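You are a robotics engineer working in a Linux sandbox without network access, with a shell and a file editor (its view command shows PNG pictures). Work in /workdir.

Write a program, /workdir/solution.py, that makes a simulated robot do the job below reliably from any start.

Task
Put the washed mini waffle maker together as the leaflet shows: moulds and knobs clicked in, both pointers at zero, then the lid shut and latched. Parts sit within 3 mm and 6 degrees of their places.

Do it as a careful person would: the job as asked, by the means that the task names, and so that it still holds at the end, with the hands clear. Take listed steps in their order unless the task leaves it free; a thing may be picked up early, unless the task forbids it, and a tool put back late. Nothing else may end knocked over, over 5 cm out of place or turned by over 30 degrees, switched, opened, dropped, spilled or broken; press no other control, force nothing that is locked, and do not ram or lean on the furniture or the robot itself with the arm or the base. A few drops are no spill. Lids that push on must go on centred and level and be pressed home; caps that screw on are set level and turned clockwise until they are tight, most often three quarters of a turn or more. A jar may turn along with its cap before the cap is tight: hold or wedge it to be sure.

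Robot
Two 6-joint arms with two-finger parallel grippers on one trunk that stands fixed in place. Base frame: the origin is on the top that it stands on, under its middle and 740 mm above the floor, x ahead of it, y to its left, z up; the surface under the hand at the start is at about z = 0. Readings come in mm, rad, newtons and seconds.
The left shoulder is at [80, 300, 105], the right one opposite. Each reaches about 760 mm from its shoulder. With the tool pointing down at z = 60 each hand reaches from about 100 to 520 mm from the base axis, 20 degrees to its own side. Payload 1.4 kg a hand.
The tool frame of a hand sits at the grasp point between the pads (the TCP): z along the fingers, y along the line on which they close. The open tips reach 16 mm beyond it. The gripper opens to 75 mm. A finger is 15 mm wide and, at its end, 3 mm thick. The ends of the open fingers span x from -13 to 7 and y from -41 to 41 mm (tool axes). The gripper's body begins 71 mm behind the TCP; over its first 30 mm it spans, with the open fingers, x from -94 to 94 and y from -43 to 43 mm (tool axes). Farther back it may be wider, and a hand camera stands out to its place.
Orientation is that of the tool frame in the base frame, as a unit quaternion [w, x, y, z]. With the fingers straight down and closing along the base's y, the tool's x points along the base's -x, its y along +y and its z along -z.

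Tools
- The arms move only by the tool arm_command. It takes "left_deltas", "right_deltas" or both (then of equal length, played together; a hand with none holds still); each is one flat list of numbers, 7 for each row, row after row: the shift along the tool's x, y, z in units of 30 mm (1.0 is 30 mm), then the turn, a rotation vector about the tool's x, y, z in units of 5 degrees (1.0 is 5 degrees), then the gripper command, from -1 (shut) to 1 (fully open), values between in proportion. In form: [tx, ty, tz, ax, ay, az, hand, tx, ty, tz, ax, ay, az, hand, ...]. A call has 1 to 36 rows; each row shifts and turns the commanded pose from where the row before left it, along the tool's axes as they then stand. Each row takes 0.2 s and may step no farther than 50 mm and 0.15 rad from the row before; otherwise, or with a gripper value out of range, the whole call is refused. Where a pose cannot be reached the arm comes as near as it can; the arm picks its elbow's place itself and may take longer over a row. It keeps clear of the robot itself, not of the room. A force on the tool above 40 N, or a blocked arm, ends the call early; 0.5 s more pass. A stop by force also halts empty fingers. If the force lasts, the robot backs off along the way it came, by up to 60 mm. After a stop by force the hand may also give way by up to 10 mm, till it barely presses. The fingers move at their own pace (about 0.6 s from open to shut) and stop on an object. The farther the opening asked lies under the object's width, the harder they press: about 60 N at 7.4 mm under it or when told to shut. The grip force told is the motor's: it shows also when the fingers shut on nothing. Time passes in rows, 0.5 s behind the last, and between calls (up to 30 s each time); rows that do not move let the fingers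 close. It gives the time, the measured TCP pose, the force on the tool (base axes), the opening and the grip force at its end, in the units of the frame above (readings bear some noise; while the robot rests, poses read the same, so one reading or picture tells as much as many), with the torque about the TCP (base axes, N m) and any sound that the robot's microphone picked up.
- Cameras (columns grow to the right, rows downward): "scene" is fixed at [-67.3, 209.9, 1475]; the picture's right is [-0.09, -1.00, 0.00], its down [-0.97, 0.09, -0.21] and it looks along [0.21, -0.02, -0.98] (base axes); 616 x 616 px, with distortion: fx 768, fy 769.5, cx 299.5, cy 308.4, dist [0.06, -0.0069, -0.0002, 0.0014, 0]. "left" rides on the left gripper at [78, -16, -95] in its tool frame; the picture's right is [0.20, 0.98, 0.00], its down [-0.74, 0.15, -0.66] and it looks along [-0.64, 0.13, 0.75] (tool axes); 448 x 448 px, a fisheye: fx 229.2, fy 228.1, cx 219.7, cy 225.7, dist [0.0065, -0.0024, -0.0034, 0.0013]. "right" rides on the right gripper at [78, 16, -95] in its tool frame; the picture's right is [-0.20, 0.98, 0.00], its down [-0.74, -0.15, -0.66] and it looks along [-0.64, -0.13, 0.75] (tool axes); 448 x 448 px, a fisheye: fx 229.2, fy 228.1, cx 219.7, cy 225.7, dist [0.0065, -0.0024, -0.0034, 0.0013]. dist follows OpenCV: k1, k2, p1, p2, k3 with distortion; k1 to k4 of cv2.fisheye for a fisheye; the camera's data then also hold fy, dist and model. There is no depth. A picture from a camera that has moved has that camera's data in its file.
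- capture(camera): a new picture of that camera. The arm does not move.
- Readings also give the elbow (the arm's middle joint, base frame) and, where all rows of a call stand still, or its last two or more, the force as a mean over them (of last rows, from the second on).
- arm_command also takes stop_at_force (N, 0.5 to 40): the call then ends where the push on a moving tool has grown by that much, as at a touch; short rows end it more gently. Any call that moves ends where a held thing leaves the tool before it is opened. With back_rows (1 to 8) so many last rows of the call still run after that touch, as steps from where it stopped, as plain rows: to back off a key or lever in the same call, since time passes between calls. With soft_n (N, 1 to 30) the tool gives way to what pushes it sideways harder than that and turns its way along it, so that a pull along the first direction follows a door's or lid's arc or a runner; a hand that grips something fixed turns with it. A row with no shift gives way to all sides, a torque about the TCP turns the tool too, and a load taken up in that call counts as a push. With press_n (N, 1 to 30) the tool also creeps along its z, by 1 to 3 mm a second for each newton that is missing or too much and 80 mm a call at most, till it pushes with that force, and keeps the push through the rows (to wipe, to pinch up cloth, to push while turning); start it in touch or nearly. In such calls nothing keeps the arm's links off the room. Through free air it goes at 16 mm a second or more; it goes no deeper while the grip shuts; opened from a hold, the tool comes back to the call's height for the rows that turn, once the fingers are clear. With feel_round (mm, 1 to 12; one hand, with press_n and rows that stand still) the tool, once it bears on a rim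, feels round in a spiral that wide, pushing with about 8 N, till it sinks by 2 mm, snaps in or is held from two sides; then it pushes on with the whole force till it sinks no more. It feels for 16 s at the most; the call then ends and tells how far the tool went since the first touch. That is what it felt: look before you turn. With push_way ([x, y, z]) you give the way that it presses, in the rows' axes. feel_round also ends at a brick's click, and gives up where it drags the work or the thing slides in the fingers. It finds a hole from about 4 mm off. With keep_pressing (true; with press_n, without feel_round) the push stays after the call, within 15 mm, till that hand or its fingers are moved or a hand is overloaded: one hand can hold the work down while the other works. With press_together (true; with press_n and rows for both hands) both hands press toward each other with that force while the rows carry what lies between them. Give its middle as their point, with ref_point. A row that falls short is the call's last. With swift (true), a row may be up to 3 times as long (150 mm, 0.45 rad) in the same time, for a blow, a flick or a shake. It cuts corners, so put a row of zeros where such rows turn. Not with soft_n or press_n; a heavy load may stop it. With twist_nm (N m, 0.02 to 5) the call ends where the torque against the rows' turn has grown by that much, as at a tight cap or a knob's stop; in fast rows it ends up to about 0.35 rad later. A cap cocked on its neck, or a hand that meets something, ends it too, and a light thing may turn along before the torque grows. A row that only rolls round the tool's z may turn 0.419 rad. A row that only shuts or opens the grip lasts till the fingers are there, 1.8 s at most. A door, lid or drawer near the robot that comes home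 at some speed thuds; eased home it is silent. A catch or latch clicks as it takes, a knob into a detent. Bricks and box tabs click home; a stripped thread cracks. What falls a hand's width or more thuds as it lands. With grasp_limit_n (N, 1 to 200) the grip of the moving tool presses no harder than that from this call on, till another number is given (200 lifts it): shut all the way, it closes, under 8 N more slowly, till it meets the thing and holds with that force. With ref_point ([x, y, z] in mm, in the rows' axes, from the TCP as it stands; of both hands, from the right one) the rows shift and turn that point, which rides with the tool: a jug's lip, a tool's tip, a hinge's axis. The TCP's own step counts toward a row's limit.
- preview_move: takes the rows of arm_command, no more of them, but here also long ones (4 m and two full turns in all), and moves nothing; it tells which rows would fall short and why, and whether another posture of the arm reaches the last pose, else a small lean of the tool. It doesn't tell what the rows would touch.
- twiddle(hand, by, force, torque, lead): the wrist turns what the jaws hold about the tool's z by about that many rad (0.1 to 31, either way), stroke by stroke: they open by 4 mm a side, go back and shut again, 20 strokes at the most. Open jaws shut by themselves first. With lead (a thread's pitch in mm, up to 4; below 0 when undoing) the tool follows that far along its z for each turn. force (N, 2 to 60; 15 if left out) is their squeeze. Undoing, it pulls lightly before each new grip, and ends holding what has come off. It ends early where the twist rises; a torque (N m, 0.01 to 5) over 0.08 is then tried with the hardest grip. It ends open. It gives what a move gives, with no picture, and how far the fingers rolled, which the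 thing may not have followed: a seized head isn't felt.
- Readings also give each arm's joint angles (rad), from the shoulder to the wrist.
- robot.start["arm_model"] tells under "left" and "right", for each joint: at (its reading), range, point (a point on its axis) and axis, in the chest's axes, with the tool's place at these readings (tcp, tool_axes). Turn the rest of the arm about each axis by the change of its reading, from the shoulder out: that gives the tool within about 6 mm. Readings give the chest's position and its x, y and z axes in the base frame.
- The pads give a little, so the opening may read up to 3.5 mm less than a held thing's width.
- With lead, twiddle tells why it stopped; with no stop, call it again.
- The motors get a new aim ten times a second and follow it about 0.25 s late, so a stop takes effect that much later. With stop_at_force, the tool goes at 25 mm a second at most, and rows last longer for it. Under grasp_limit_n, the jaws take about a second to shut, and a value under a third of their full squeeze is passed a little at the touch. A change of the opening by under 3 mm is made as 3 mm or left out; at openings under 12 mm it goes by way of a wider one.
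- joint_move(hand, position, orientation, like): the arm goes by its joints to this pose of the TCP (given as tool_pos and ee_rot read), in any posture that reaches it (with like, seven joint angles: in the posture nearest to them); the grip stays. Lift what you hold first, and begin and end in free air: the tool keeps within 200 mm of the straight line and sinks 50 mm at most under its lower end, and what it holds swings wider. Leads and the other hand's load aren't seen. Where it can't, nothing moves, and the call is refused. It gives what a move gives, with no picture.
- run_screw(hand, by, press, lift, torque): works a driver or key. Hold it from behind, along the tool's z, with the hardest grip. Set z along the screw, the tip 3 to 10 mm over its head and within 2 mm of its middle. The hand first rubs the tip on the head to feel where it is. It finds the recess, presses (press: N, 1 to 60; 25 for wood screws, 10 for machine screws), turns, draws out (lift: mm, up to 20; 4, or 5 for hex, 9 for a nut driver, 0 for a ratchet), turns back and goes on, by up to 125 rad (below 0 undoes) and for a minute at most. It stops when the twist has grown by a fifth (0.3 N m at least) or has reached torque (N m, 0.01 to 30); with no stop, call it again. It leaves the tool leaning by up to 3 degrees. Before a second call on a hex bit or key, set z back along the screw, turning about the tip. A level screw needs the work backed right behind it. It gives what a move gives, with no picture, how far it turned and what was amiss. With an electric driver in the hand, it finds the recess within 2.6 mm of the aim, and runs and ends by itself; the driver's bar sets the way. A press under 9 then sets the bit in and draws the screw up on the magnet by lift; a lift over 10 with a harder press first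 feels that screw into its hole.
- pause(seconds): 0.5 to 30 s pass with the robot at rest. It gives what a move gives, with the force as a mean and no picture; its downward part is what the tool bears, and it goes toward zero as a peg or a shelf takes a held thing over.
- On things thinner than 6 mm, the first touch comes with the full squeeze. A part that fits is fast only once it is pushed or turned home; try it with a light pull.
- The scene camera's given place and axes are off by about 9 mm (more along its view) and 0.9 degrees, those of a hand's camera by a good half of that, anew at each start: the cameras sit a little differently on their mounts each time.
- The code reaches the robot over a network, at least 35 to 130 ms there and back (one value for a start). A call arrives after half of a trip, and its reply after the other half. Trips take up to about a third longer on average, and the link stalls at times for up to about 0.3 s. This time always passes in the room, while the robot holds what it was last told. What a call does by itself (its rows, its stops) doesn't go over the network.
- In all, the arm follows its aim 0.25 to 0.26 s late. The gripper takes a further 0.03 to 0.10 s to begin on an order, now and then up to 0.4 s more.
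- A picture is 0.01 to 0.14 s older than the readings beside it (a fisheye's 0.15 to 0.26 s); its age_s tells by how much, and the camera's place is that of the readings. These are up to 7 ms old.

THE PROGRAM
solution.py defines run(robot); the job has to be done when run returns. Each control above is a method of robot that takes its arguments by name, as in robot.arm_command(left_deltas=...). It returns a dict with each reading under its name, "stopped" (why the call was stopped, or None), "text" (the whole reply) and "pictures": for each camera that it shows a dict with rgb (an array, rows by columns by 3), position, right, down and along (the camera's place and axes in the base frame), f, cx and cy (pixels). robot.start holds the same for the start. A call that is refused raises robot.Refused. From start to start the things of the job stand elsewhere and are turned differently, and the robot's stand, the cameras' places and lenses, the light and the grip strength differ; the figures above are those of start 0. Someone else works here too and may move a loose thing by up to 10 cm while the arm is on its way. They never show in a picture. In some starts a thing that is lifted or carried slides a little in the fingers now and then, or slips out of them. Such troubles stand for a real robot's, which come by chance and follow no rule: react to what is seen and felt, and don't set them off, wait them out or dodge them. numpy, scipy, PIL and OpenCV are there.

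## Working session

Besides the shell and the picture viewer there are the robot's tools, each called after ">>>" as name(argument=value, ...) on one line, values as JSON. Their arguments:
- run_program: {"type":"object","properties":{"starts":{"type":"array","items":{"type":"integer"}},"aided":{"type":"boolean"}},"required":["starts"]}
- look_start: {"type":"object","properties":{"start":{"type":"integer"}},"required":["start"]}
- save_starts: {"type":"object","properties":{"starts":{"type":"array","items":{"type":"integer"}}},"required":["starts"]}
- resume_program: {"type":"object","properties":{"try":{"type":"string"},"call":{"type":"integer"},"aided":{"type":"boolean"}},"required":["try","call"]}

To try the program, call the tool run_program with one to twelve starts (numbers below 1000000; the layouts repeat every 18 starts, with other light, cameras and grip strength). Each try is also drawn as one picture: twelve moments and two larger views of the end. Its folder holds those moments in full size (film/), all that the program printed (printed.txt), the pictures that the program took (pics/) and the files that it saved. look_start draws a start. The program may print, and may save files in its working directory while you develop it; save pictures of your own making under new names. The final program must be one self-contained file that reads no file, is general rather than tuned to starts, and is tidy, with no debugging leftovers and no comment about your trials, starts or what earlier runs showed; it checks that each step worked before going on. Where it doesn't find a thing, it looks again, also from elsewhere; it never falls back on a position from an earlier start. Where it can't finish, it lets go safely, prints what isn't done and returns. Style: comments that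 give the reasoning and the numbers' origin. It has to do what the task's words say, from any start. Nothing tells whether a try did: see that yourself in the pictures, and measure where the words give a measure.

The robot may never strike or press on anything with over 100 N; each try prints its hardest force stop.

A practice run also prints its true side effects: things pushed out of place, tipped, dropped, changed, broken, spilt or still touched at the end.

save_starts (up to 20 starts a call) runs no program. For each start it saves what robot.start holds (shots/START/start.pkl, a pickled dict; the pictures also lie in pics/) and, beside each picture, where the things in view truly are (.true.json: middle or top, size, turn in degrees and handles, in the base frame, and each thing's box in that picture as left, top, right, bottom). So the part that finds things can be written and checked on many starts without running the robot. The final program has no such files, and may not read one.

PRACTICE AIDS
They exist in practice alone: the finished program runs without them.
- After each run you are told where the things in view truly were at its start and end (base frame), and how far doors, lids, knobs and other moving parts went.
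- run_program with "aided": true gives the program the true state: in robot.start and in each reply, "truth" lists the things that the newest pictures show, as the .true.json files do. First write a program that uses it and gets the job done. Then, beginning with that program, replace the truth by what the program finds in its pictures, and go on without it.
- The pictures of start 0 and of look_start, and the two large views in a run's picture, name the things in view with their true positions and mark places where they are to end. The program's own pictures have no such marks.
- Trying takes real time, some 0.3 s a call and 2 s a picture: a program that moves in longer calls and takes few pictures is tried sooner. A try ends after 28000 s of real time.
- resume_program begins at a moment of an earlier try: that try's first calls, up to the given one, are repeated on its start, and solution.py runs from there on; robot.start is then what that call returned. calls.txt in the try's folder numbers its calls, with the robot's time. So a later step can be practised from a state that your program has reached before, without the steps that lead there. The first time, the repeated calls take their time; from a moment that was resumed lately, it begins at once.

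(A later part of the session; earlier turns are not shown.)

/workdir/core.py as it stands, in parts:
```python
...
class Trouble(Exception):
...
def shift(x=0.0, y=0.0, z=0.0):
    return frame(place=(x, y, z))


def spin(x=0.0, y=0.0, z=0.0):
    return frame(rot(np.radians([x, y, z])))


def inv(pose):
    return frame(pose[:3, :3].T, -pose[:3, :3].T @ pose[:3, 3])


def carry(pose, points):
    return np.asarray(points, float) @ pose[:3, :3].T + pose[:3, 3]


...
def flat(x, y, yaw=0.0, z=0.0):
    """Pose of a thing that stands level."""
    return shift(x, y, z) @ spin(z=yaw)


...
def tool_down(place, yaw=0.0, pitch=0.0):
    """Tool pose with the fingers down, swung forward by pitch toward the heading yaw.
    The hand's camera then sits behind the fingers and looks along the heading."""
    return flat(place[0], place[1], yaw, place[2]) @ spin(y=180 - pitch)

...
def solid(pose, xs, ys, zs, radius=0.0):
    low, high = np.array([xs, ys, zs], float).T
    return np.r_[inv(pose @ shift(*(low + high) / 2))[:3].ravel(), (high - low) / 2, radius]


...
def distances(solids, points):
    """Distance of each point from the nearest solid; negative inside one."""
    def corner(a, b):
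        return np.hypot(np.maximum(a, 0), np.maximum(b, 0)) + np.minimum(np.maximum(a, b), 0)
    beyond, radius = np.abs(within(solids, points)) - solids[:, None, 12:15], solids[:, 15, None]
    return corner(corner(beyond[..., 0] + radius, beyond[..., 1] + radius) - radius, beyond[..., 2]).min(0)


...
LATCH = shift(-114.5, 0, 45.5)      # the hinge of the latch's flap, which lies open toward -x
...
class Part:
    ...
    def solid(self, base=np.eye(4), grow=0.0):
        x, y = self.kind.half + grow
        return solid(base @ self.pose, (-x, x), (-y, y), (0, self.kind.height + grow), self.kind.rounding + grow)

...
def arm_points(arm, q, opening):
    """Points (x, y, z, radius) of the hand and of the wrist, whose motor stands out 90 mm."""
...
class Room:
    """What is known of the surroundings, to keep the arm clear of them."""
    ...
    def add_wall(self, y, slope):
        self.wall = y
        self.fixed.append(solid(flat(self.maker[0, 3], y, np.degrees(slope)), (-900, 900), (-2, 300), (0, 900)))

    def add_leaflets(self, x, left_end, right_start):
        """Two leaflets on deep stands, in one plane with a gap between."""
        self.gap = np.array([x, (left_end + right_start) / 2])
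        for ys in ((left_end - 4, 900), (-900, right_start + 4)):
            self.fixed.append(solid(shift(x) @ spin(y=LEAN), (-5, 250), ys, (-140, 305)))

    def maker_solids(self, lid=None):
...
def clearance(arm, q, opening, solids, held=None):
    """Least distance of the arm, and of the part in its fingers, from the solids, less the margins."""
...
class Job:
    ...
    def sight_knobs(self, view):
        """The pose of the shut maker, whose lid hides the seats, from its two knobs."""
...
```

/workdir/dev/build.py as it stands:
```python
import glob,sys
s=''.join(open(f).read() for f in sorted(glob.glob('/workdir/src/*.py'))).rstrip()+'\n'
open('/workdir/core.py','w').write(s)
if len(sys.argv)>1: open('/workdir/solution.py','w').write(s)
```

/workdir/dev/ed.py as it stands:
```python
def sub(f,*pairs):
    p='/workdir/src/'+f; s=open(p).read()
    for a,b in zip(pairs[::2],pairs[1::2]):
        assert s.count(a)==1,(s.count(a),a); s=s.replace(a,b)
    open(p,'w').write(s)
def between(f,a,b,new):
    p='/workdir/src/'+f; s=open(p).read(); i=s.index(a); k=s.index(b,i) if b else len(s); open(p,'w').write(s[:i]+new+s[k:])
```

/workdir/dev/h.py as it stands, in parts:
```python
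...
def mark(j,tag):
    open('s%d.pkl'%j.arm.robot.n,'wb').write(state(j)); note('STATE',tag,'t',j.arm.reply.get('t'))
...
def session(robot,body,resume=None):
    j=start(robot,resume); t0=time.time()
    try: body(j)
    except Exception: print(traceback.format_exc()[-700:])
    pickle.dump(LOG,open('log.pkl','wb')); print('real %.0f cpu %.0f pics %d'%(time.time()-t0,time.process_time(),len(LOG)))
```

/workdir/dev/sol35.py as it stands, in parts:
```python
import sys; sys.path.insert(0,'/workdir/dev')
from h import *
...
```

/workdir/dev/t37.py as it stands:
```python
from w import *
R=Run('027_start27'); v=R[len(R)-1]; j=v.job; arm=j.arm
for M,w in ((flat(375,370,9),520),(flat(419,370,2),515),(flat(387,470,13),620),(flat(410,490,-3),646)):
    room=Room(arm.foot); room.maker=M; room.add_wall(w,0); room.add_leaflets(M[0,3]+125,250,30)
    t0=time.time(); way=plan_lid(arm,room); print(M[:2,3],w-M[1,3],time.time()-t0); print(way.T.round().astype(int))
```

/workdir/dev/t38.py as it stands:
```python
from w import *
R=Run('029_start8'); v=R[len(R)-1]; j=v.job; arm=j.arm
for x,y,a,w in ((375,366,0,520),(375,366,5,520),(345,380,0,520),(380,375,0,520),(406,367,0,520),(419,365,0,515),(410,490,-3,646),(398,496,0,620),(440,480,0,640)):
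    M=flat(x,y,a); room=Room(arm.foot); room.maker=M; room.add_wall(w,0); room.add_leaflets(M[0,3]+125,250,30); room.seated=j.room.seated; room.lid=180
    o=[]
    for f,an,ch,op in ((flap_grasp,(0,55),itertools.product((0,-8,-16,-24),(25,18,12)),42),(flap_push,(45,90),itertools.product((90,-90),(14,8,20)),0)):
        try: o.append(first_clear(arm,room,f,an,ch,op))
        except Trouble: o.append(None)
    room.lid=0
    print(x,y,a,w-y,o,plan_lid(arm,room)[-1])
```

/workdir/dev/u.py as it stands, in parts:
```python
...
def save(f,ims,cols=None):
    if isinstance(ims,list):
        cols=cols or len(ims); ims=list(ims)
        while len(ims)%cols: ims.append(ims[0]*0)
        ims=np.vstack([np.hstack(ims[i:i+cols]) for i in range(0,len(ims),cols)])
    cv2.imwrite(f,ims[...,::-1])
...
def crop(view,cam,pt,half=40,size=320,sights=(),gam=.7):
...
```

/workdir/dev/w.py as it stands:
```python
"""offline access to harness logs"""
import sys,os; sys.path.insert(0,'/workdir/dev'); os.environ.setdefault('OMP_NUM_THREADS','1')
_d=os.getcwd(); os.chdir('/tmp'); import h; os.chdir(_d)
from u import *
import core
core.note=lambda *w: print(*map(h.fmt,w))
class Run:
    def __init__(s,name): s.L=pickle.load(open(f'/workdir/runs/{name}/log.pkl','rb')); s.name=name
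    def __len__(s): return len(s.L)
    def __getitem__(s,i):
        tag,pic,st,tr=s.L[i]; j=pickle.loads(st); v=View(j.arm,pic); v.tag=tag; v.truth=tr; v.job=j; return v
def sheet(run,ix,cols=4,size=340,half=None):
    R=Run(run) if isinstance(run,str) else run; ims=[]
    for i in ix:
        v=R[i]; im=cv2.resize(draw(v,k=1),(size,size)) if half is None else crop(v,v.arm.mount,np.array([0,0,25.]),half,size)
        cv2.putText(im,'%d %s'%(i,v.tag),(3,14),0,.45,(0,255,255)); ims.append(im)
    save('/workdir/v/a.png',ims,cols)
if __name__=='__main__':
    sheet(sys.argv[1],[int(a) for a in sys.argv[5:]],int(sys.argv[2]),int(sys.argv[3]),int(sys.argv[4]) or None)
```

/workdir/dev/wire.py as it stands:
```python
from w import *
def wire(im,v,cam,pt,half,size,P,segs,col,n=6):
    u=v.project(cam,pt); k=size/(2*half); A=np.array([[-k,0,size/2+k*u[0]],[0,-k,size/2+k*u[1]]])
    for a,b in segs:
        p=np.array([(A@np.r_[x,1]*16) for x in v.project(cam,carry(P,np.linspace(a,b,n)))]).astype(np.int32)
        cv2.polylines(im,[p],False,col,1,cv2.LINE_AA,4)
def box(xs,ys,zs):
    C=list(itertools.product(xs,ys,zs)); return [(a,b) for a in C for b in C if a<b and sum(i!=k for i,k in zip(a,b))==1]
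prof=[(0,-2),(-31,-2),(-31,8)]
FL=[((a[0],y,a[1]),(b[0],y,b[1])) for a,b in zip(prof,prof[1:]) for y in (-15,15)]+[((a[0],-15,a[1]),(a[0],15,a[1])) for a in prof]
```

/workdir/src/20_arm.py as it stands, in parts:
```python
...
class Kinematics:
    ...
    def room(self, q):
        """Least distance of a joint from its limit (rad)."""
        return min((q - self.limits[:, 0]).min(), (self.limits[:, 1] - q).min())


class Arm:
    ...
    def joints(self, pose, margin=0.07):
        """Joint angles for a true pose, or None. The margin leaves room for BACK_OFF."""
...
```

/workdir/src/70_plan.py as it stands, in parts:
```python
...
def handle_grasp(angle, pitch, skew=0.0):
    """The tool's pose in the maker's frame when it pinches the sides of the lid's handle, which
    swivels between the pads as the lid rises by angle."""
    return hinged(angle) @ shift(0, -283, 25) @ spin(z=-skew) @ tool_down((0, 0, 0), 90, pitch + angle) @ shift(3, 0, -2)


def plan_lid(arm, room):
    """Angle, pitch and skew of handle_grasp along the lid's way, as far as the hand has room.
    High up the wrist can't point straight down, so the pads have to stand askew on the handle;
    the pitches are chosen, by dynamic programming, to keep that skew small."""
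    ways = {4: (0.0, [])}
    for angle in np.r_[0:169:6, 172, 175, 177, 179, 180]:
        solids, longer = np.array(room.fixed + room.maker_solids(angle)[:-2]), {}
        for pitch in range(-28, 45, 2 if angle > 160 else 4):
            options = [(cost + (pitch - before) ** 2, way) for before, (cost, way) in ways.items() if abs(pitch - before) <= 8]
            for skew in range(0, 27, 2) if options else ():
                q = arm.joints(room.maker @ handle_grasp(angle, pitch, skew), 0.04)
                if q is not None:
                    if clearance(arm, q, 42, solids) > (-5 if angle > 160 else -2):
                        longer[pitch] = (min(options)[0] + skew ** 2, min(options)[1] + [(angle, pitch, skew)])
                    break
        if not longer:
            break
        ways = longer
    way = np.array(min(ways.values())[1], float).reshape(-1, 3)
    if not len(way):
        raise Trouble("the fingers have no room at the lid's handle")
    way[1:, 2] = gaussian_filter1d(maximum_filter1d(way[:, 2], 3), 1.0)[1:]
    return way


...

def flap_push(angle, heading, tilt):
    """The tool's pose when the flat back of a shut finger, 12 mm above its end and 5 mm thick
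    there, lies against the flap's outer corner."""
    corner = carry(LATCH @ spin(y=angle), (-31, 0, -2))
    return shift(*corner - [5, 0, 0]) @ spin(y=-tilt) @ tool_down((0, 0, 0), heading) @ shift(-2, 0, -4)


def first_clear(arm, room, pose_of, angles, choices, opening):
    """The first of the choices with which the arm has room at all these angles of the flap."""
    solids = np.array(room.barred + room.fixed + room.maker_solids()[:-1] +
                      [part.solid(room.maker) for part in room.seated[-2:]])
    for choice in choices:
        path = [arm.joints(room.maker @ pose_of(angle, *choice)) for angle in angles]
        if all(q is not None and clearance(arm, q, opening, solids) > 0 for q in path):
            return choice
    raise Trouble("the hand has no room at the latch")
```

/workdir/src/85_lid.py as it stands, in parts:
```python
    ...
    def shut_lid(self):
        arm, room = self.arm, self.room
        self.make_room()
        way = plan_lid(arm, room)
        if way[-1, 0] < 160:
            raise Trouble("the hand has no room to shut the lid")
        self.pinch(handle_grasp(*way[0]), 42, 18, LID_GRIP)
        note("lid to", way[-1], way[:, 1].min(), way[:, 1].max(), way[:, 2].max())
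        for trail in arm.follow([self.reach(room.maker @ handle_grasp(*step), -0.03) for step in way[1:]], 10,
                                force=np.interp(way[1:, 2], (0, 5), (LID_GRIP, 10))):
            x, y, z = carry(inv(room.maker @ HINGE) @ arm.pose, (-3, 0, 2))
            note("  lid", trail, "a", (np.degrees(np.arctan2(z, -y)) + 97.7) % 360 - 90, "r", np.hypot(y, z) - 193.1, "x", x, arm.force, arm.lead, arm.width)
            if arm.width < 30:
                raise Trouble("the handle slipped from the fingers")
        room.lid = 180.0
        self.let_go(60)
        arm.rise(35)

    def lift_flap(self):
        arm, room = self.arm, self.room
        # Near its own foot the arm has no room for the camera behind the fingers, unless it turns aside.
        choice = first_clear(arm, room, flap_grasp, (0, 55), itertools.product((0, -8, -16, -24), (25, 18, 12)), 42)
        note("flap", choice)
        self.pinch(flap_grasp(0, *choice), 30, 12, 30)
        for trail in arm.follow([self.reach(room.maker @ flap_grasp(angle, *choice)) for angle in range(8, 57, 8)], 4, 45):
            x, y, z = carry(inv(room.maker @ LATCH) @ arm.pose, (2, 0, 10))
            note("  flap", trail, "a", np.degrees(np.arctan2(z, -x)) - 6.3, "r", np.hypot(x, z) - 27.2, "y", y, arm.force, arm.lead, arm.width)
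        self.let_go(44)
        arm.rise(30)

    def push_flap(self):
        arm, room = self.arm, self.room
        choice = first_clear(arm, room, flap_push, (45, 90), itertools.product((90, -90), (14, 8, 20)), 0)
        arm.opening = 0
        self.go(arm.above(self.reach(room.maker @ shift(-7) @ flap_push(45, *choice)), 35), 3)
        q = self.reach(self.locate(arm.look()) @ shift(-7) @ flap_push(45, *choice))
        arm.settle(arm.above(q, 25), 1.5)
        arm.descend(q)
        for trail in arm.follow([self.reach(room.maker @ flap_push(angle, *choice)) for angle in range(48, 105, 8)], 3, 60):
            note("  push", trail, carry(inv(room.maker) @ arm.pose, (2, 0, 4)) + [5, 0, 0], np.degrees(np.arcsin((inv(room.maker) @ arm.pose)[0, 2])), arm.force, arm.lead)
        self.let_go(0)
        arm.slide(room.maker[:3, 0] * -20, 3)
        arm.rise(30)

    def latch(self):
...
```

```bash
cd /workdir && cat > dev/t39.py <<'E'
from w import *
R=Run('029_start8'); v=R[len(R)-1]; j=v.job; arm=j.arm
for (x,y,a,w),f,an,ch,op in (((375,366,5,520),flap_grasp,(0,55),list(itertools.product((0,-12,-24,-32),(32,25,12))),42),((398,496,0,620),flap_push,(45,90),list(itertools.product((90,-90,60,-60,30),(14,))),0)):
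    M=flat(x,y,a); room=Room(arm.foot); room.maker=M; room.add_wall(w,0); room.add_leaflets(M[0,3]+125,250,30); room.seated=j.room.seated; room.lid=180
    S=np.array(room.barred+room.fixed+room.maker_solids()[:-1]+[p.solid(M) for p in room.seated[-2:]])
    for c in ch:
        o=[]
        for t in an:
            q=arm.joints(M@f(t,*c))
            if q is None: o.append(None); continue
            P=arm_points(arm,q,op); D=np.array([distances(s[None],P[:,:3])-P[:,3] for s in S]); k=D.min(1).argsort()[:2]
            o.append([(int(i),float(D[i].min().round(1)),int(D[i].argmin())) for i in k])
        print(c,o)
E
python dev/t39.py
```

```text
(0, 32) [[(1, -38.1, 135), (4, -6.1, 135)], [(1, -25.0, 135), (4, 7.3, 135)]]
(0, 25) [[(1, -32.1, 135), (4, -0.1, 135)], [(1, -18.9, 135), (10, 4.5, 79)]]
(0, 12) [[(1, -16.4, 135), (10, -0.5, 91)], [(10, -3.2, 25), (1, -2.4, 135)]]
(-12, 32) [[(1, -23.8, 135), (8, 2.8, 59)], [(1, -13.1, 135), (10, 4.6, 25)]]
(-12, 25) [[(1, -19.9, 135), (8, 2.9, 59)], [(1, -8.7, 135), (10, 0.8, 25)]]
(-12, 12) [[(1, -8.6, 135), (10, -5.0, 31)], [(10, -4.5, 24), (1, 4.1, 135)]]
(-24, 32) [[(1, -1.0, 135), (8, 2.8, 5)], [(11, 1.2, 6), (10, 2.0, 19)]]
(-24, 25) [[(10, -0.2, 31), (1, 0.7, 135)], [(10, -0.5, 19), (11, 0.7, 6)]]
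(-24, 12) [[(10, -9.7, 31), (11, 1.3, 19)], [(10, -4.5, 19), (11, 0.5, 6)]]
(-32, 32) [[(10, 2.3, 31), (8, 2.8, 5)], [(10, -0.5, 19), (11, 0.1, 0)]]
(-32, 25) [[(10, -2.9, 31), (11, 1.2, 19)], [(10, -2.8, 19), (11, -0.3, 6)]]
(-32, 12) [[(10, -11.7, 31), (11, 0.0, 19)], [(10, -6.6, 19), (11, -2.1, 6)]]
(90, 14) [[(5, -22.2, 137), (8, 15.6, 5)], [(5, -20.6, 137), (11, 3.9, 55)]]
(-90, 14) [None, None]
(60, 14) [[(5, -14.0, 137), (10, 12.0, 85)], [(5, -12.2, 137), (10, -0.9, 79)]]
(-60, 14) [[(10, 12.0, 31), (8, 15.1, 59)], [(10, -0.9, 25), (11, -0.2, 7)]]
(30, 14) [[(10, 3.1, 85), (5, 5.5, 137)], [(10, -3.3, 24), (11, -0.7, 61)]]
```

```bash
cd /workdir && cat > /tmp/e2.py <<'E'
import sys; sys.path.insert(0,'/workdir/dev')
from ed import *
between('70_plan.py','def flap_push','def first_clear','''def flap_push(angle, heading, tilt):
    """The tool's pose when the side of the shut fingers, 12 mm above their ends, lies against the
    flap's outer corner."""
    turn = spin(y=-tilt) @ tool_down((0, 0, 0), heading) @ shift(-2, 0, -4)
    section = carry(turn, [(x, y, 4) for x in (-15, 7) for y in (-4.8, 4.8)])
    return shift(*carry(LATCH @ spin(y=angle), (-31, 0, -2)) - [section[:, 0].max(), 0, 0]) @ turn


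''')
sub('70_plan.py','clearance(arm, q, opening, solids) > 0 for q in path','clearance(arm, q, opening, solids) > -1.5 for q in path')
sub('85_lid.py','(0, -8, -16, -24), (25, 18, 12)','(0, -8, -16, -24, -30), (25, 32, 18)','itertools.product((90, -90), (14, 8, 20))','itertools.product((90, -90, -70, 70, -50, 50), (14, 22))',
'carry(inv(room.maker) @ arm.pose, (2, 0, 4)) + [5, 0, 0]','carry(inv(room.maker) @ arm.pose @ inv(flap_push(90, *choice)), (-116.5, 0, 76.5))')
E
python /tmp/e2.py; python dev/build.py; sed -i 's/(0,-8,-16,-24),(25,18,12)/(0,-8,-16,-24,-30),(25,32,18)/; s/(90,-90),(14,8,20)/(90,-90,-70,70,-50,50),(14,22)/' dev/t38.py; python dev/t38.py
cat > solution.py <<'E'
import sys; sys.path.insert(0,'/workdir/dev')
from h import *
def body(j):
    j.shut_lid(); mark(j,'lid')
    j.latch(); mark(j,'latch')
def run(robot): session(robot,body,('029_start8',78))
E
```

```text
375 366 0 154 [(-16, 25), (90, 14)] [180.  28.   0.]
375 366 5 154 [(-24, 25), (90, 14)] [179.  30.   0.]
345 380 0 140 [(-16, 25), (-90, 14)] [175.  34.   0.]
380 375 0 145 [(-8, 25), (90, 14)] [177.  32.   0.]
406 367 0 153 [(0, 25), (90, 14)] [180.  28.   0.]
419 365 0 150 [(0, 25), (90, 14)] [179.  30.   0.]
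410 490 -3 156 [(0, 25), (90, 14)] [180.  28.   0.]
398 496 0 124 [(0, 25), (-50, 14)] [168.  40.   0.]
440 480 0 160 [(0, 25), (90, 14)] [180.  28.   0.]
```

>>> resume_program(try="029_start8", call=78, aided=true)

```text
start 8: the program ran to its end; ended at 272 s after 45 calls; force stops 0; side effects: maker lid is still touched; picture: runs/030_start8/film.png
truly, at the start (base frame, mm): mini waffle maker middle [374.0, 480.0, 28.0], turned -84.0 degrees; drip trough middle [195.0, 428.0, 8.0], turned -88.0 degrees; drip trough middle [162.0, 248.0, 8.0], turned -79.0 degrees; corner cup middle [124.0, 453.0, 8.0], turned -54.0 degrees; corner cup middle [247.0, 281.0, 8.0], turned -65.0 degrees; corner cup middle [243.0, 225.0, 8.0], turned -84.0 degrees; corner cup middle [492.0, 127.0, 8.0], turned -119.0 degrees; mini mould middle [143.0, 110.0, 7.0], turned -68.0 degrees; mini mould middle [256.0, 39.0, 7.0], turned -88.0 degrees; mini mould middle [343.0, 93.0, 7.0], turned -95.0 degrees; mini mould middle [347.0, -3.0, 7.0], turned -92.0 degrees; mini mould middle [419.0, 112.0, 7.0], turned -79.0 degrees; mini mould middle [428.0, 1.0, 7.0], turned -91.0 degrees; mini mould middle [572.0, 82.0, 7.0], turned -97.0 degrees; mini mould middle [580.0, -10.0, 7.0], turned -92.0 degrees; heat knob middle [211.0, 122.0, 9.0], turned -90.0 degrees
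truly, at the end (base frame, mm): mini waffle maker middle [379.0, 465.0, 28.0], turned -92.0 degrees; drip trough middle [195.0, 428.0, 8.0], turned -88.0 degrees; drip trough middle [162.0, 248.0, 8.0], turned -79.0 degrees; corner cup middle [124.0, 453.0, 8.0], turned -54.0 degrees; corner cup middle [247.0, 281.0, 8.0], turned -65.0 degrees; corner cup middle [243.0, 225.0, 8.0], turned -84.0 degrees; corner cup middle [492.0, 127.0, 8.0], turned -119.0 degrees; mini mould middle [143.0, 110.0, 7.0], turned -68.0 degrees; mini mould middle [256.0, 39.0, 7.0], turned -88.0 degrees; mini mould middle [343.0, 93.0, 7.0], turned -95.0 degrees; mini mould middle [347.0, -3.0, 7.0], turned -92.0 degrees; mini mould middle [419.0, 112.0, 7.0], turned -79.0 degrees; mini mould middle [428.0, 1.0, 7.0], turned -91.0 degrees; mini mould middle [572.0, 82.0, 7.0], turned -97.0 degrees; mini mould middle [580.0, -10.0, 7.0], turned -92.0 degrees; heat knob middle [276.0, 525.0, 46.0], turned -92.0 degrees
~~~~^^^^^^^^^^^^^^^^^^^^^^^^^^^^^^^^^^^^^^^^^^^^^^^^^^^^^^^^^^^^^^^^^^^^^^^^^^^^^^^
                            force=np.interp(way[1:, 2], (0, 5), (LID_GRIP, 10))):
                            ^^^^^^^^^^^^^^^^^^^^^^^^^^^^^^^^^^^^^^^^^^^^^^^^^^^^
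  File "/workdir/core.py", line 351, in follow
    self.move(list(np.linspace(self.q_aim, goal, 4)[1:]), **options)
    ~~~~~~~~~^^^^^^^^^^^^^^^^^^^^^^^^^^^^^^^^^^^^^^^^^^^^^^^^^^^^^^^
  File "/workdir/core.py", line 282, in move
    raise Trouble("the %s arm was stopped: %s" % (self.hand, reply["stopped"]))
core.Trouble: the left arm was stopped: stopped in row 3 (left hand): the held thing left the tool; the commanded pose is now the measured one

real 96 cpu 9 pics 3
```

```bash
cd /workdir && cut -c1-150 runs/030_start8/notes.txt; tail -5 runs/030_start8/calls.txt | cut -c1-200
```

```text
80 p0   maker 0.97 31 [-1.9 -1.1 -1.  -0.3 -0.1 -0.1] [2.4 3.  0.7]
84 p0 pinch 41.80 [-0.1 -0.9 -1.7  0.2  0.1 -0.1]
94 p0   pull 2.76 [-30.1 -19.9  -1.6] [9.6 4.5 1.3] [-17.1 -12.7  -2.5]
102 p1   maker 0.85 56 [ 4.1  1.4 -2.1 -0.5  0.  -0.4] [2.  1.5 0.5]
104 p2   maker 1.00 33 [ 0.5 -1.2 -1.3 -0.4  0.  -0.1] [2.3 3.  0.7]
107 p2 pinch 42.10 [ 0.4  0.4 -0.4 -0.3  0.1 -0. ]
107 p2 lid to [179.  30.   0.] 4.00 44.00 15.99
108 p2   lid 11.38 a 2.60 r 0.32 x -1.12 [ 0.2  0.5 -7.5] [ 0.8 -0.2  7.9] 42.10
109 p2   lid 5.04 a 4.49 r 0.30 x -0.74 [ 2.8  0.4 -7.2] [ 1.3 -0.1 11. ] 42.10
110 p2   lid 3.63 a 10.94 r -0.15 x -1.17 [ 2.3  0.7 -7.1] [ 2.  -0.1 12.9] 42.10
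111 p2   lid 2.14 a 17.42 r -0.90 x -0.78 [ 0.7  0.6 -6.8] [ 2.5 -0.4 13.6] 42.10
112 p2   lid 2.47 a 23.32 r -0.96 x -0.77 [ 1.6 -0.7 -7.6] [ 2.9 -0.6 14.5] 42.10
113 p2   lid 3.11 a 29.13 r -1.30 x -0.70 [ 0.8 -1.3 -8.2] [ 3.2 -0.7 15.9] 42.10
114 p2   lid 0.43 a 36.06 r -0.19 x -0.31 [ 2.3 -1.6 -6.2] [ 3.1 -0.9 15. ] 42.50
115 p2   lid 2.25 a 42.59 r 0.60 x -0.33 [ 0.9 -1.3 -7.9] [ 3.1 -1.3 12.7] 42.80
116 p2   lid 3.39 a 47.00 r 0.91 x -0.91 [ 2.3 -1.7 -6.5] [ 3.4  0.7 13.3] 43.60
117 p2   lid 4.89 a 52.66 r 1.36 x -2.08 [ 2.6 -2.  -6.8] [ 4.6  3.5 14. ] 44.60
118 p2   lid 5.40 a 58.59 r 1.91 x -2.36 [ 1.1 -1.8 -8.2] [ 6.   6.6 14.1] 45.70
119 p2   lid 6.79 a 64.26 r 2.93 x -2.41 [ 0.4 -4.  -7.6] [ 7.3 10.8 13.7] 46.40
120 p2   lid 6.87 a 70.25 r 3.36 x -1.74 [ 2.5 -4.2 -4.5] [ 8.2 14.9 12.5] 47.20
121 p2   lid 7.60 a 75.96 r 3.21 x -1.50 [ 1.4 -4.4 -3. ] [ 8.8 19.3 11.2] 47.50
122 p2   lid 5.70 a 82.50 r 2.67 x -0.53 [-5.7 -3.7 -6.2] [ 8.7 22.1  9.4] 47.90
123 p2   STOP stopped in row 3 (left hand): the held thing left the tool; the commanded pose is now the measured one
119 264.7 s arm_command
120 266.4 s arm_command
121 268.1 s arm_command
122 269.8 s arm_command
123 272.0 s arm_command
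```

```bash
cd /workdir && cat > /tmp/e2.py <<'E'
import sys; sys.path.insert(0,'/workdir/dev')
from ed import *
sub('70_plan.py','shift(0, -283, 25) @ spin(z=-skew) @ tool_down((0, 0, 0), 90, pitch + angle) @ shift(3, 0, -2)','shift(0, -285, 26) @ spin(z=-skew) @ tool_down((0, 0, 0), 90, pitch + angle) @ shift(1, 0, -6)',
'(-5 if angle > 160 else -2)','(-5 if angle > 160 else 2)')
sub('85_lid.py','(-3, 0, 2))','(-1, 0, 6))','193.1','194.9','97.7','97.4')
E
python /tmp/e2.py; python dev/build.py; python dev/t37.py
```

```text
[375. 370.] 150.0 3.432206153869629
[[  0   6  12  18  24  30  36  42  48  54  60  66  72  78  84  90  96 102 108 114 120 126 132 138 144 150 156 162 168 172 175 177]
 [ 12   4  -4  -8 -12 -16 -20 -24 -24 -24 -24 -24 -24 -24 -24 -24 -24 -20 -16 -12  -8  -4   0   4   8  16  24  26  30  32  32  34]
 [ 12  11   8   6   4   2   1   0   0   1   3   5   8  10  12  13  14  15  16  16  16  16  15  14  12   8   3   1   0   0   0   0]]
[419. 370.] 145.0 5.222791910171509
[[  0   6  12  18  24  30  36  42  48  54  60  66  72  78  84  90  96 102 108 114 120 126 132 138 144 150 156 162 168 172 175 177]
 [  0  -4  -8 -12 -16 -20 -24 -28 -28 -28 -28 -28 -28 -28 -28 -24 -20 -16 -12  -8  -4   0   4   8  12  20  24  26  30  32  34  34]
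 [  0   0   0   0   0   0   0   0   1   3   7  10  12  14  15  16  17  18  18  18  18  18  17  16  14  11   5   2   0   0   0   0]]
[387. 470.] 150.0 4.922428131103516
[[  0   6  12  18  24  30  36  42  48  54  60  66  72  78  84  90  96 102 108 114 120 126 132 138 144 150 156 162 168 172 175 177]
 [  0  -4  -8 -12 -16 -20 -24 -24 -24 -24 -24 -24 -20 -16 -12  -8  -4   0   4   8  12  16  20  28  32  32  32  32  32  32  34  34]
 [  0   0   0   0   0   0   0   1   3   6  10  13  15  16  17  18  18  18  18  18  18  18  17  15  10   4   1   0   0   0   0   0]]
[410. 490.] 156.0 4.990850210189819
[[  0   6  12  18  24  30  36  42  48  54  60  66  72  78  84  90  96 102 108 114 120 126 132 138 144 150 156 162 168 172 175 177 179 180]
 [  4   4   4   4   4   4   4   4   8  12  16  20  24  28  32  36  40  44  44  44  44  44  44  44  44  44  44  42  40  38  36  34  32  30]
 [  0   0   0   0   0   1   4   7  10  11  12  13  14  14  14  14  13  12  10   7   4   1   0   0   0   0   0   0   0   0   0   0   0   0]]
```

>>> resume_program(try="029_start8", call=78, aided=true)

```text
start 8: the program ran to its end; ended at 383 s after 121 calls; force stops 0; side effects: none; picture: runs/031_start8/film.png
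truly, at the start (base frame, mm): mini waffle maker middle [374.0, 480.0, 28.0], turned -84.0 degrees; drip trough middle [195.0, 428.0, 8.0], turned -88.0 degrees; drip trough middle [162.0, 248.0, 8.0], turned -79.0 degrees; corner cup middle [124.0, 453.0, 8.0], turned -54.0 degrees; corner cup middle [247.0, 281.0, 8.0], turned -65.0 degrees; corner cup middle [243.0, 225.0, 8.0], turned -84.0 degrees; corner cup middle [492.0, 127.0, 8.0], turned -119.0 degrees; mini mould middle [143.0, 110.0, 7.0], turned -68.0 degrees; mini mould middle [256.0, 39.0, 7.0], turned -88.0 degrees; mini mould middle [343.0, 93.0, 7.0], turned -95.0 degrees; mini mould middle [347.0, -3.0, 7.0], turned -92.0 degrees; mini mould middle [419.0, 112.0, 7.0], turned -79.0 degrees; mini mould middle [428.0, 1.0, 7.0], turned -91.0 degrees; mini mould middle [572.0, 82.0, 7.0], turned -97.0 degrees; mini mould middle [580.0, -10.0, 7.0], turned -92.0 degrees; heat knob middle [211.0, 122.0, 9.0], turned -90.0 degrees
truly, at the end (base frame, mm): mini waffle maker middle [377.0, 463.0, 28.0], turned -92.0 degrees; drip trough middle [195.0, 428.0, 8.0], turned -88.0 degrees; drip trough middle [162.0, 248.0, 8.0], turned -79.0 degrees; corner cup middle [124.0, 453.0, 8.0], turned -54.0 degrees; corner cup middle [247.0, 281.0, 8.0], turned -65.0 degrees; corner cup middle [243.0, 225.0, 8.0], turned -84.0 degrees; corner cup middle [492.0, 127.0, 8.0], turned -119.0 degrees; mini mould middle [143.0, 110.0, 7.0], turned -68.0 degrees; mini mould middle [256.0, 39.0, 7.0], turned -88.0 degrees; mini mould middle [343.0, 93.0, 7.0], turned -95.0 degrees; mini mould middle [347.0, -3.0, 7.0], turned -92.0 degrees; mini mould middle [419.0, 112.0, 7.0], turned -79.0 degrees; mini mould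 middle [428.0, 1.0, 7.0], turned -91.0 degrees; mini mould middle [572.0, 82.0, 7.0], turned -97.0 degrees; mini mould middle [580.0, -10.0, 7.0], turned -92.0 degrees; heat knob middle [273.0, 522.0, 46.0], turned -92.0 degrees
real 223 cpu 13 pics 8
```

```bash
cd /workdir && cut -c1-150 runs/031_start8/notes.txt
```

```text
80 p0   maker 0.97 32 [-2.3 -0.5 -0.4 -0.   0.   0.1] [2.3 2.7 0.8]
84 p0 pinch 41.80 [ 0.3 -0.6  0.8 -0.2 -0.4 -0. ]
92 p0   pull 3.85 [-31.9 -19.8  -1.6] [ 8.9  2.2 -0.6] [-11.3 -12.7   4.7]
99 p1   maker 0.85 45 [ 1.3 -0.6 -2.4 -0.6  0.1 -0. ] [2.4 2.5 0.6]
101 p2   maker 0.94 33 [ 1.5 -0.2 -1.1 -0.2  0.1 -0.3] [2.3 3.1 0.7]
104 p2 pinch 42.10 [ 0.1  0.1 -0.3 -0.  -0.1 -0. ]
104 p2 lid to [180.  30.   0.] 4.00 44.00 16.00
105 p2   lid 9.08 a 3.38 r 0.36 x -0.95 [-1.1  0.3 -7.1] [ 0.6 -0.1  6.3] 42.10
106 p2   lid 5.55 a 10.44 r -1.11 x -0.77 [ 1.   0.4 -7.7] [ 1.1 -0.6  9.8] 42.10
107 p2   lid 3.50 a 17.11 r -1.31 x -0.87 [ 0.2  1.6 -8.2] [ 1.7 -1.1 11.7] 42.10
108 p2   lid 3.05 a 23.22 r -1.23 x -0.46 [ 0.7  0.4 -8.1] [ 1.9 -1.3 13.2] 42.10
109 p2   lid 4.30 a 28.86 r -1.22 x -1.15 [ 2.7 -0.5 -7.8] [ 2.6 -1.  15.4] 42.10
110 p2   lid 1.65 a 36.37 r 0.09 x -1.24 [ 2.3 -0.5 -6.7] [ 3.3 -1.3 13.9] 42.50
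111 p2   lid 0.85 a 42.03 r 0.07 x -1.00 [ 2.3 -1.  -6.9] [ 3.7 -1.3 13.2] 43.20
112 p2   lid 2.91 a 47.21 r -0.24 x -1.24 [ 0.8 -0.6 -8. ] [ 4.2 -0.1 14.1] 43.90
113 p2   lid 3.57 a 53.23 r 0.45 x -2.63 [ 2.1 -1.8 -7.2] [ 5.7  1.4 14.4] 45.00
114 p2   lid 5.39 a 58.57 r 0.02 x -2.79 [ 0.5 -1.8 -7.6] [ 7.3  3.9 15.8] 45.70
115 p2   lid 3.63 a 65.10 r -0.40 x -2.40 [ 0.7 -2.2 -7.1] [ 8.4  5.2 16.3] 46.40
116 p2   lid 6.04 a 70.28 r -0.19 x -2.42 [ 2.6 -2.3 -6.8] [ 9.6  8.5 17.3] 46.80
117 p2   lid 3.88 a 76.93 r 0.04 x -2.04 [-3.2 -2.5 -7.9] [10.4 10.3 17.2] 47.50
118 p2   lid 4.76 a 82.58 r 0.17 x -1.64 [-3.8 -2.1 -7.3] [10.9 12.9 16.9] 47.90
119 p2   lid 1.73 a 89.55 r -0.20 x -1.35 [-5.  -2.5 -6.6] [11.2 13.2 16.1] 47.90
120 p2   lid 1.69 a 95.50 r 0.01 x -0.90 [-5.1 -3.1 -5.4] [11.1 13.5 15.1] 48.20
121 p2   lid 1.52 a 101.54 r 0.01 x -0.56 [-1.8 -2.1 -0.9] [10.9 13.8 14.1] 48.20
122 p2   lid 3.13 a 108.90 r 0.34 x -0.06 [-4.1 -3.  -3.1] [10.2 11.  13.4] 47.50
123 p2   lid 2.76 a 114.68 r 1.16 x 0.64 [-6.6 -2.4 -5.5] [ 9.2  8.6 12.3] 46.10
124 p2   lid 2.90 a 120.35 r 2.25 x 1.07 [-7.6 -2.6 -6.1] [ 7.9  6.8 10.4] 44.60
125 p2   lid 4.15 a 126.30 r 3.65 x 1.40 [-8.1 -1.8 -5.1] [6.4 4.6 7.9] 43.60
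126 p2   lid 4.76 a 131.76 r 4.30 x 1.59 [-1.1 -1.5  3.6] [5.  3.2 4.6] 42.80
127 p2   lid 5.56 a 138.04 r 5.12 x 2.22 [ 2.4 -0.5  4.3] [3.1 0.8 1.7] 42.50
128 p2   lid 6.48 a 144.30 r 5.94 x 2.68 [5.5 1.  4.8] [ 1.1 -2.7 -0.7] 42.10
129 p2   lid 6.33 a 149.77 r 5.49 x 3.33 [3.5 2.5 4.6] [-1.4 -5.1 -3.4] 42.10
130 p2   lid 7.22 a 155.36 r 6.21 x 3.41 [3.5 1.4 4.2] [-3.7 -7.6 -6.7] 42.10
131 p2   lid 7.23 a 161.79 r 6.45 x 3.78 [2.  2.4 3.3] [ -6.2 -10.8  -8.7] 41.80
132 p2   lid 7.46 a 167.81 r 6.46 x 4.28 [4.3 3.5 3.1] [ -8.9 -14.2 -10. ] 42.10
133 p2   lid 7.49 a 171.46 r 6.38 x 4.24 [4.3 3.6 4.1] [-11.4 -17.1 -11.8] 42.10
134 p2   lid 7.82 a 174.25 r 6.42 x 4.49 [2.4 3.1 2.6] [-14.  -19.9 -13.8] 42.10
135 p2   lid 7.17 a 175.87 r 5.64 x 3.34 [2.5 4.4 2.8] [-14.8 -20.9 -15.6] 42.10
136 p2   lid 6.34 a 178.09 r 4.77 x 3.70 [3.2 4.8 3.7] [-15.1 -20.6 -15.8] 41.80
137 p2   lid 5.95 a 180.37 r 4.86 x 3.81 [1.3 3.  1.7] [-16.  -21.4 -13.6] 41.80
139 p2   SOUND ['heard: thud']
143 p2 STATE lid t 299.10
145 p3   knobs 0.89 65 4 [ 2.  -1.7  0.2 -0.1  0.  -1.6]
145 p3 flap (0 25)
147 p4   knobs 0.78 65 10 [ 0.9  0.5  0.2  0.  -0.  -0.1]
150 p4 pinch 29.50 [-0.3 -0.6 -0.5  0.1  0.3 -0.1]
151 p4   flap 2.67 a 2.43 r 0.08 y -0.31 [ 0.8 -0.4 -5.4] [0.4 0.2 1.8] 29.50
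152 p4   flap 6.27 a 2.78 r -0.30 y -0.80 [ 1.5  0.8 -6.5] [1.4 0.7 6. ] 29.50
153 p4   flap 6.06 a 3.24 r -0.38 y -0.78 [ 0.4  1.8 -7.7] [2.3 1.1 9.8] 29.90
154 p4   flap 5.63 a 4.16 r -0.50 y -0.77 [ 1.3  2.6 -8.3] [ 2.9  1.5 13.1] 29.90
155 p4   flap 7.01 a 9.18 r -0.42 y -0.93 [  1.8   1.8 -12.2] [ 4.4  2.  17.1] 29.90
156 p4   flap 5.62 a 12.29 r -0.39 y -1.19 [  1.8   2.6 -11.7] [ 5.6  2.7 19.8] 29.90
157 p4   flap 4.05 a 15.82 r 0.03 y -1.16 [  2.2   3.1 -13.3] [ 6.5  3.4 21.2] 29.90
158 p4   flap 4.93 a 22.03 r 0.12 y -1.41 [ -0.5   2.6 -11.6] [ 8.1  4.1 22.9] 29.90
159 p4   flap 2.92 a 27.25 r 0.25 y -1.85 [  0.4   2.9 -10.7] [ 8.8  5.2 22.9] 29.90
160 p4   flap 4.24 a 32.25 r 0.69 y -2.00 [ -0.6   0.1 -12.8] [10.5  6.3 23.3] 29.90
161 p4   flap 2.79 a 36.04 r 0.70 y -1.92 [ -1.6  -0.4 -12.7] [11.3  7.3 22.8] 29.90
162 p4   flap 4.43 a 42.36 r 1.06 y -3.37 [ -3.4  -2.  -13. ] [12.8  9.2 22.2] 29.50
163 p4   flap 3.50 a 46.21 r 1.19 y -3.26 [ -2.8  -2.4 -11.7] [13.1 10.9 20.7] 29.50
164 p4   flap 3.64 a 51.27 r 1.30 y -2.86 [ -4.4  -4.7 -10.6] [14.2 12.2 19.7] 29.50
172 p5   knobs 0.85 46 5 [-1.3 -1.5  0.4  0.1 -0.   0.7]
175 p5   push 4.91 [-138.    -2.4   63.1] 13.36 [-2.9 -3.7 -0.9] [1.  1.6 2.9]
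176 p5   push 3.87 [-137.9   -1.9   64. ] 13.53 [-2.6 -2.  -0.5] [1.7 2.8 5. ]
177 p5   push 1.66 [-136.3    0.2   65.6] 13.77 [-3.6 -2.1 -1.6] [1.4 2.5 5.9]
178 p5   push 2.54 [-134.4    0.3   67.7] 13.70 [-2.2  0.2 -3.2] [1.9 2.2 7.2]
179 p5   push 1.00 [-130.1   -1.    72.4] 13.77 [-2.2 -1.1 -2.4] [1.9 2.7 6.9]
180 p5   push 1.58 [-125.8   -0.3   75.9] 14.18 [-3.4 -2.9 -2.8] [1.7 2.8 5.5]
181 p5   push 1.55 [-122.     0.    77.2] 14.25 [-3.9 -2.8 -2.1] [1.8 2.7 4.1]
182 p5   push 2.97 [-120.5    0.2   77.2] 13.51 [-5.6 -2.9 -0.5] [3.7 2.3 3.4]
183 p5   push 6.40 [-119.7   -0.1   77. ] 12.45 [-7.2 -2.7  0. ] [7.9 2.1 2.8]
184 p5   push 5.88 [-119.3   -0.2   76.8] 11.80 [-8.6 -2.5  1.3] [11.6  1.9  2.3]
185 p5   push 5.77 [-119.2    0.1   76.4] 10.97 [-8.8 -2.1  3. ] [15.1  1.6  2. ]
186 p5   push 8.97 [-118.3   -0.1   76.2] 9.34 [-12.4  -1.6   4.7] [20.6  1.3  1.5]
187 p5   push 8.57 [-118.    -0.3   76.1] 7.79 [-14.   -1.2   5. ] [25.6  1.2  1. ]
188 p5   push 8.27 [-117.8   -0.4   76. ] 6.81 [-13.9  -1.3   7.7] [30.   1.1  0.5]
197 p6   knobs 0.89 64 3 [-0.1  1.2  0.3  0.   0.   0.3]
199 p7 STATE latch t 382.50
```

```bash
cd /workdir && cat > dev/flap.py <<'E'
from wire import *
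R=Run(sys.argv[1]); ims=[]
for i in map(int,sys.argv[2:]):
    v=R[i]; j=v.job; j.room.lid=180
    try: M=j.sight_knobs(v)
    except Trouble: M=j.room.maker
    cam=inv(M)@v.camera; pt=np.array([-118,0,62.]); print(i,cam[:3,3])
    im=crop(v,cam,pt,40,400,gam=.45); ims.append(im.copy())
    for a,c in zip((80,90),((0,255,0),(255,255,0))): wire(im,v,cam,pt,40,400,LATCH@spin(y=a),FL,c)
    ims.append(im)
save('/workdir/v/a.png',ims[0::2]+ims[1::2],len(ims)//2)
E
python dev/flap.py 031_start8 5 6 7
```

```text
  knobs 0.85 46 5 [-1.32 -1.47  0.38  0.06 -0.01  0.74]
5 [-164.02  -84.99  188.44]
  knobs 0.89 64 3 [-0.15  1.17  0.34  0.02  0.01  0.29]
6 [-125.74  -59.44  208.66]
  knobs 0.79 63 12 [ 0.09 -0.56 -0.13  0.   -0.03 -0.08]
7 [-142.4  -107.59  155.52]
```

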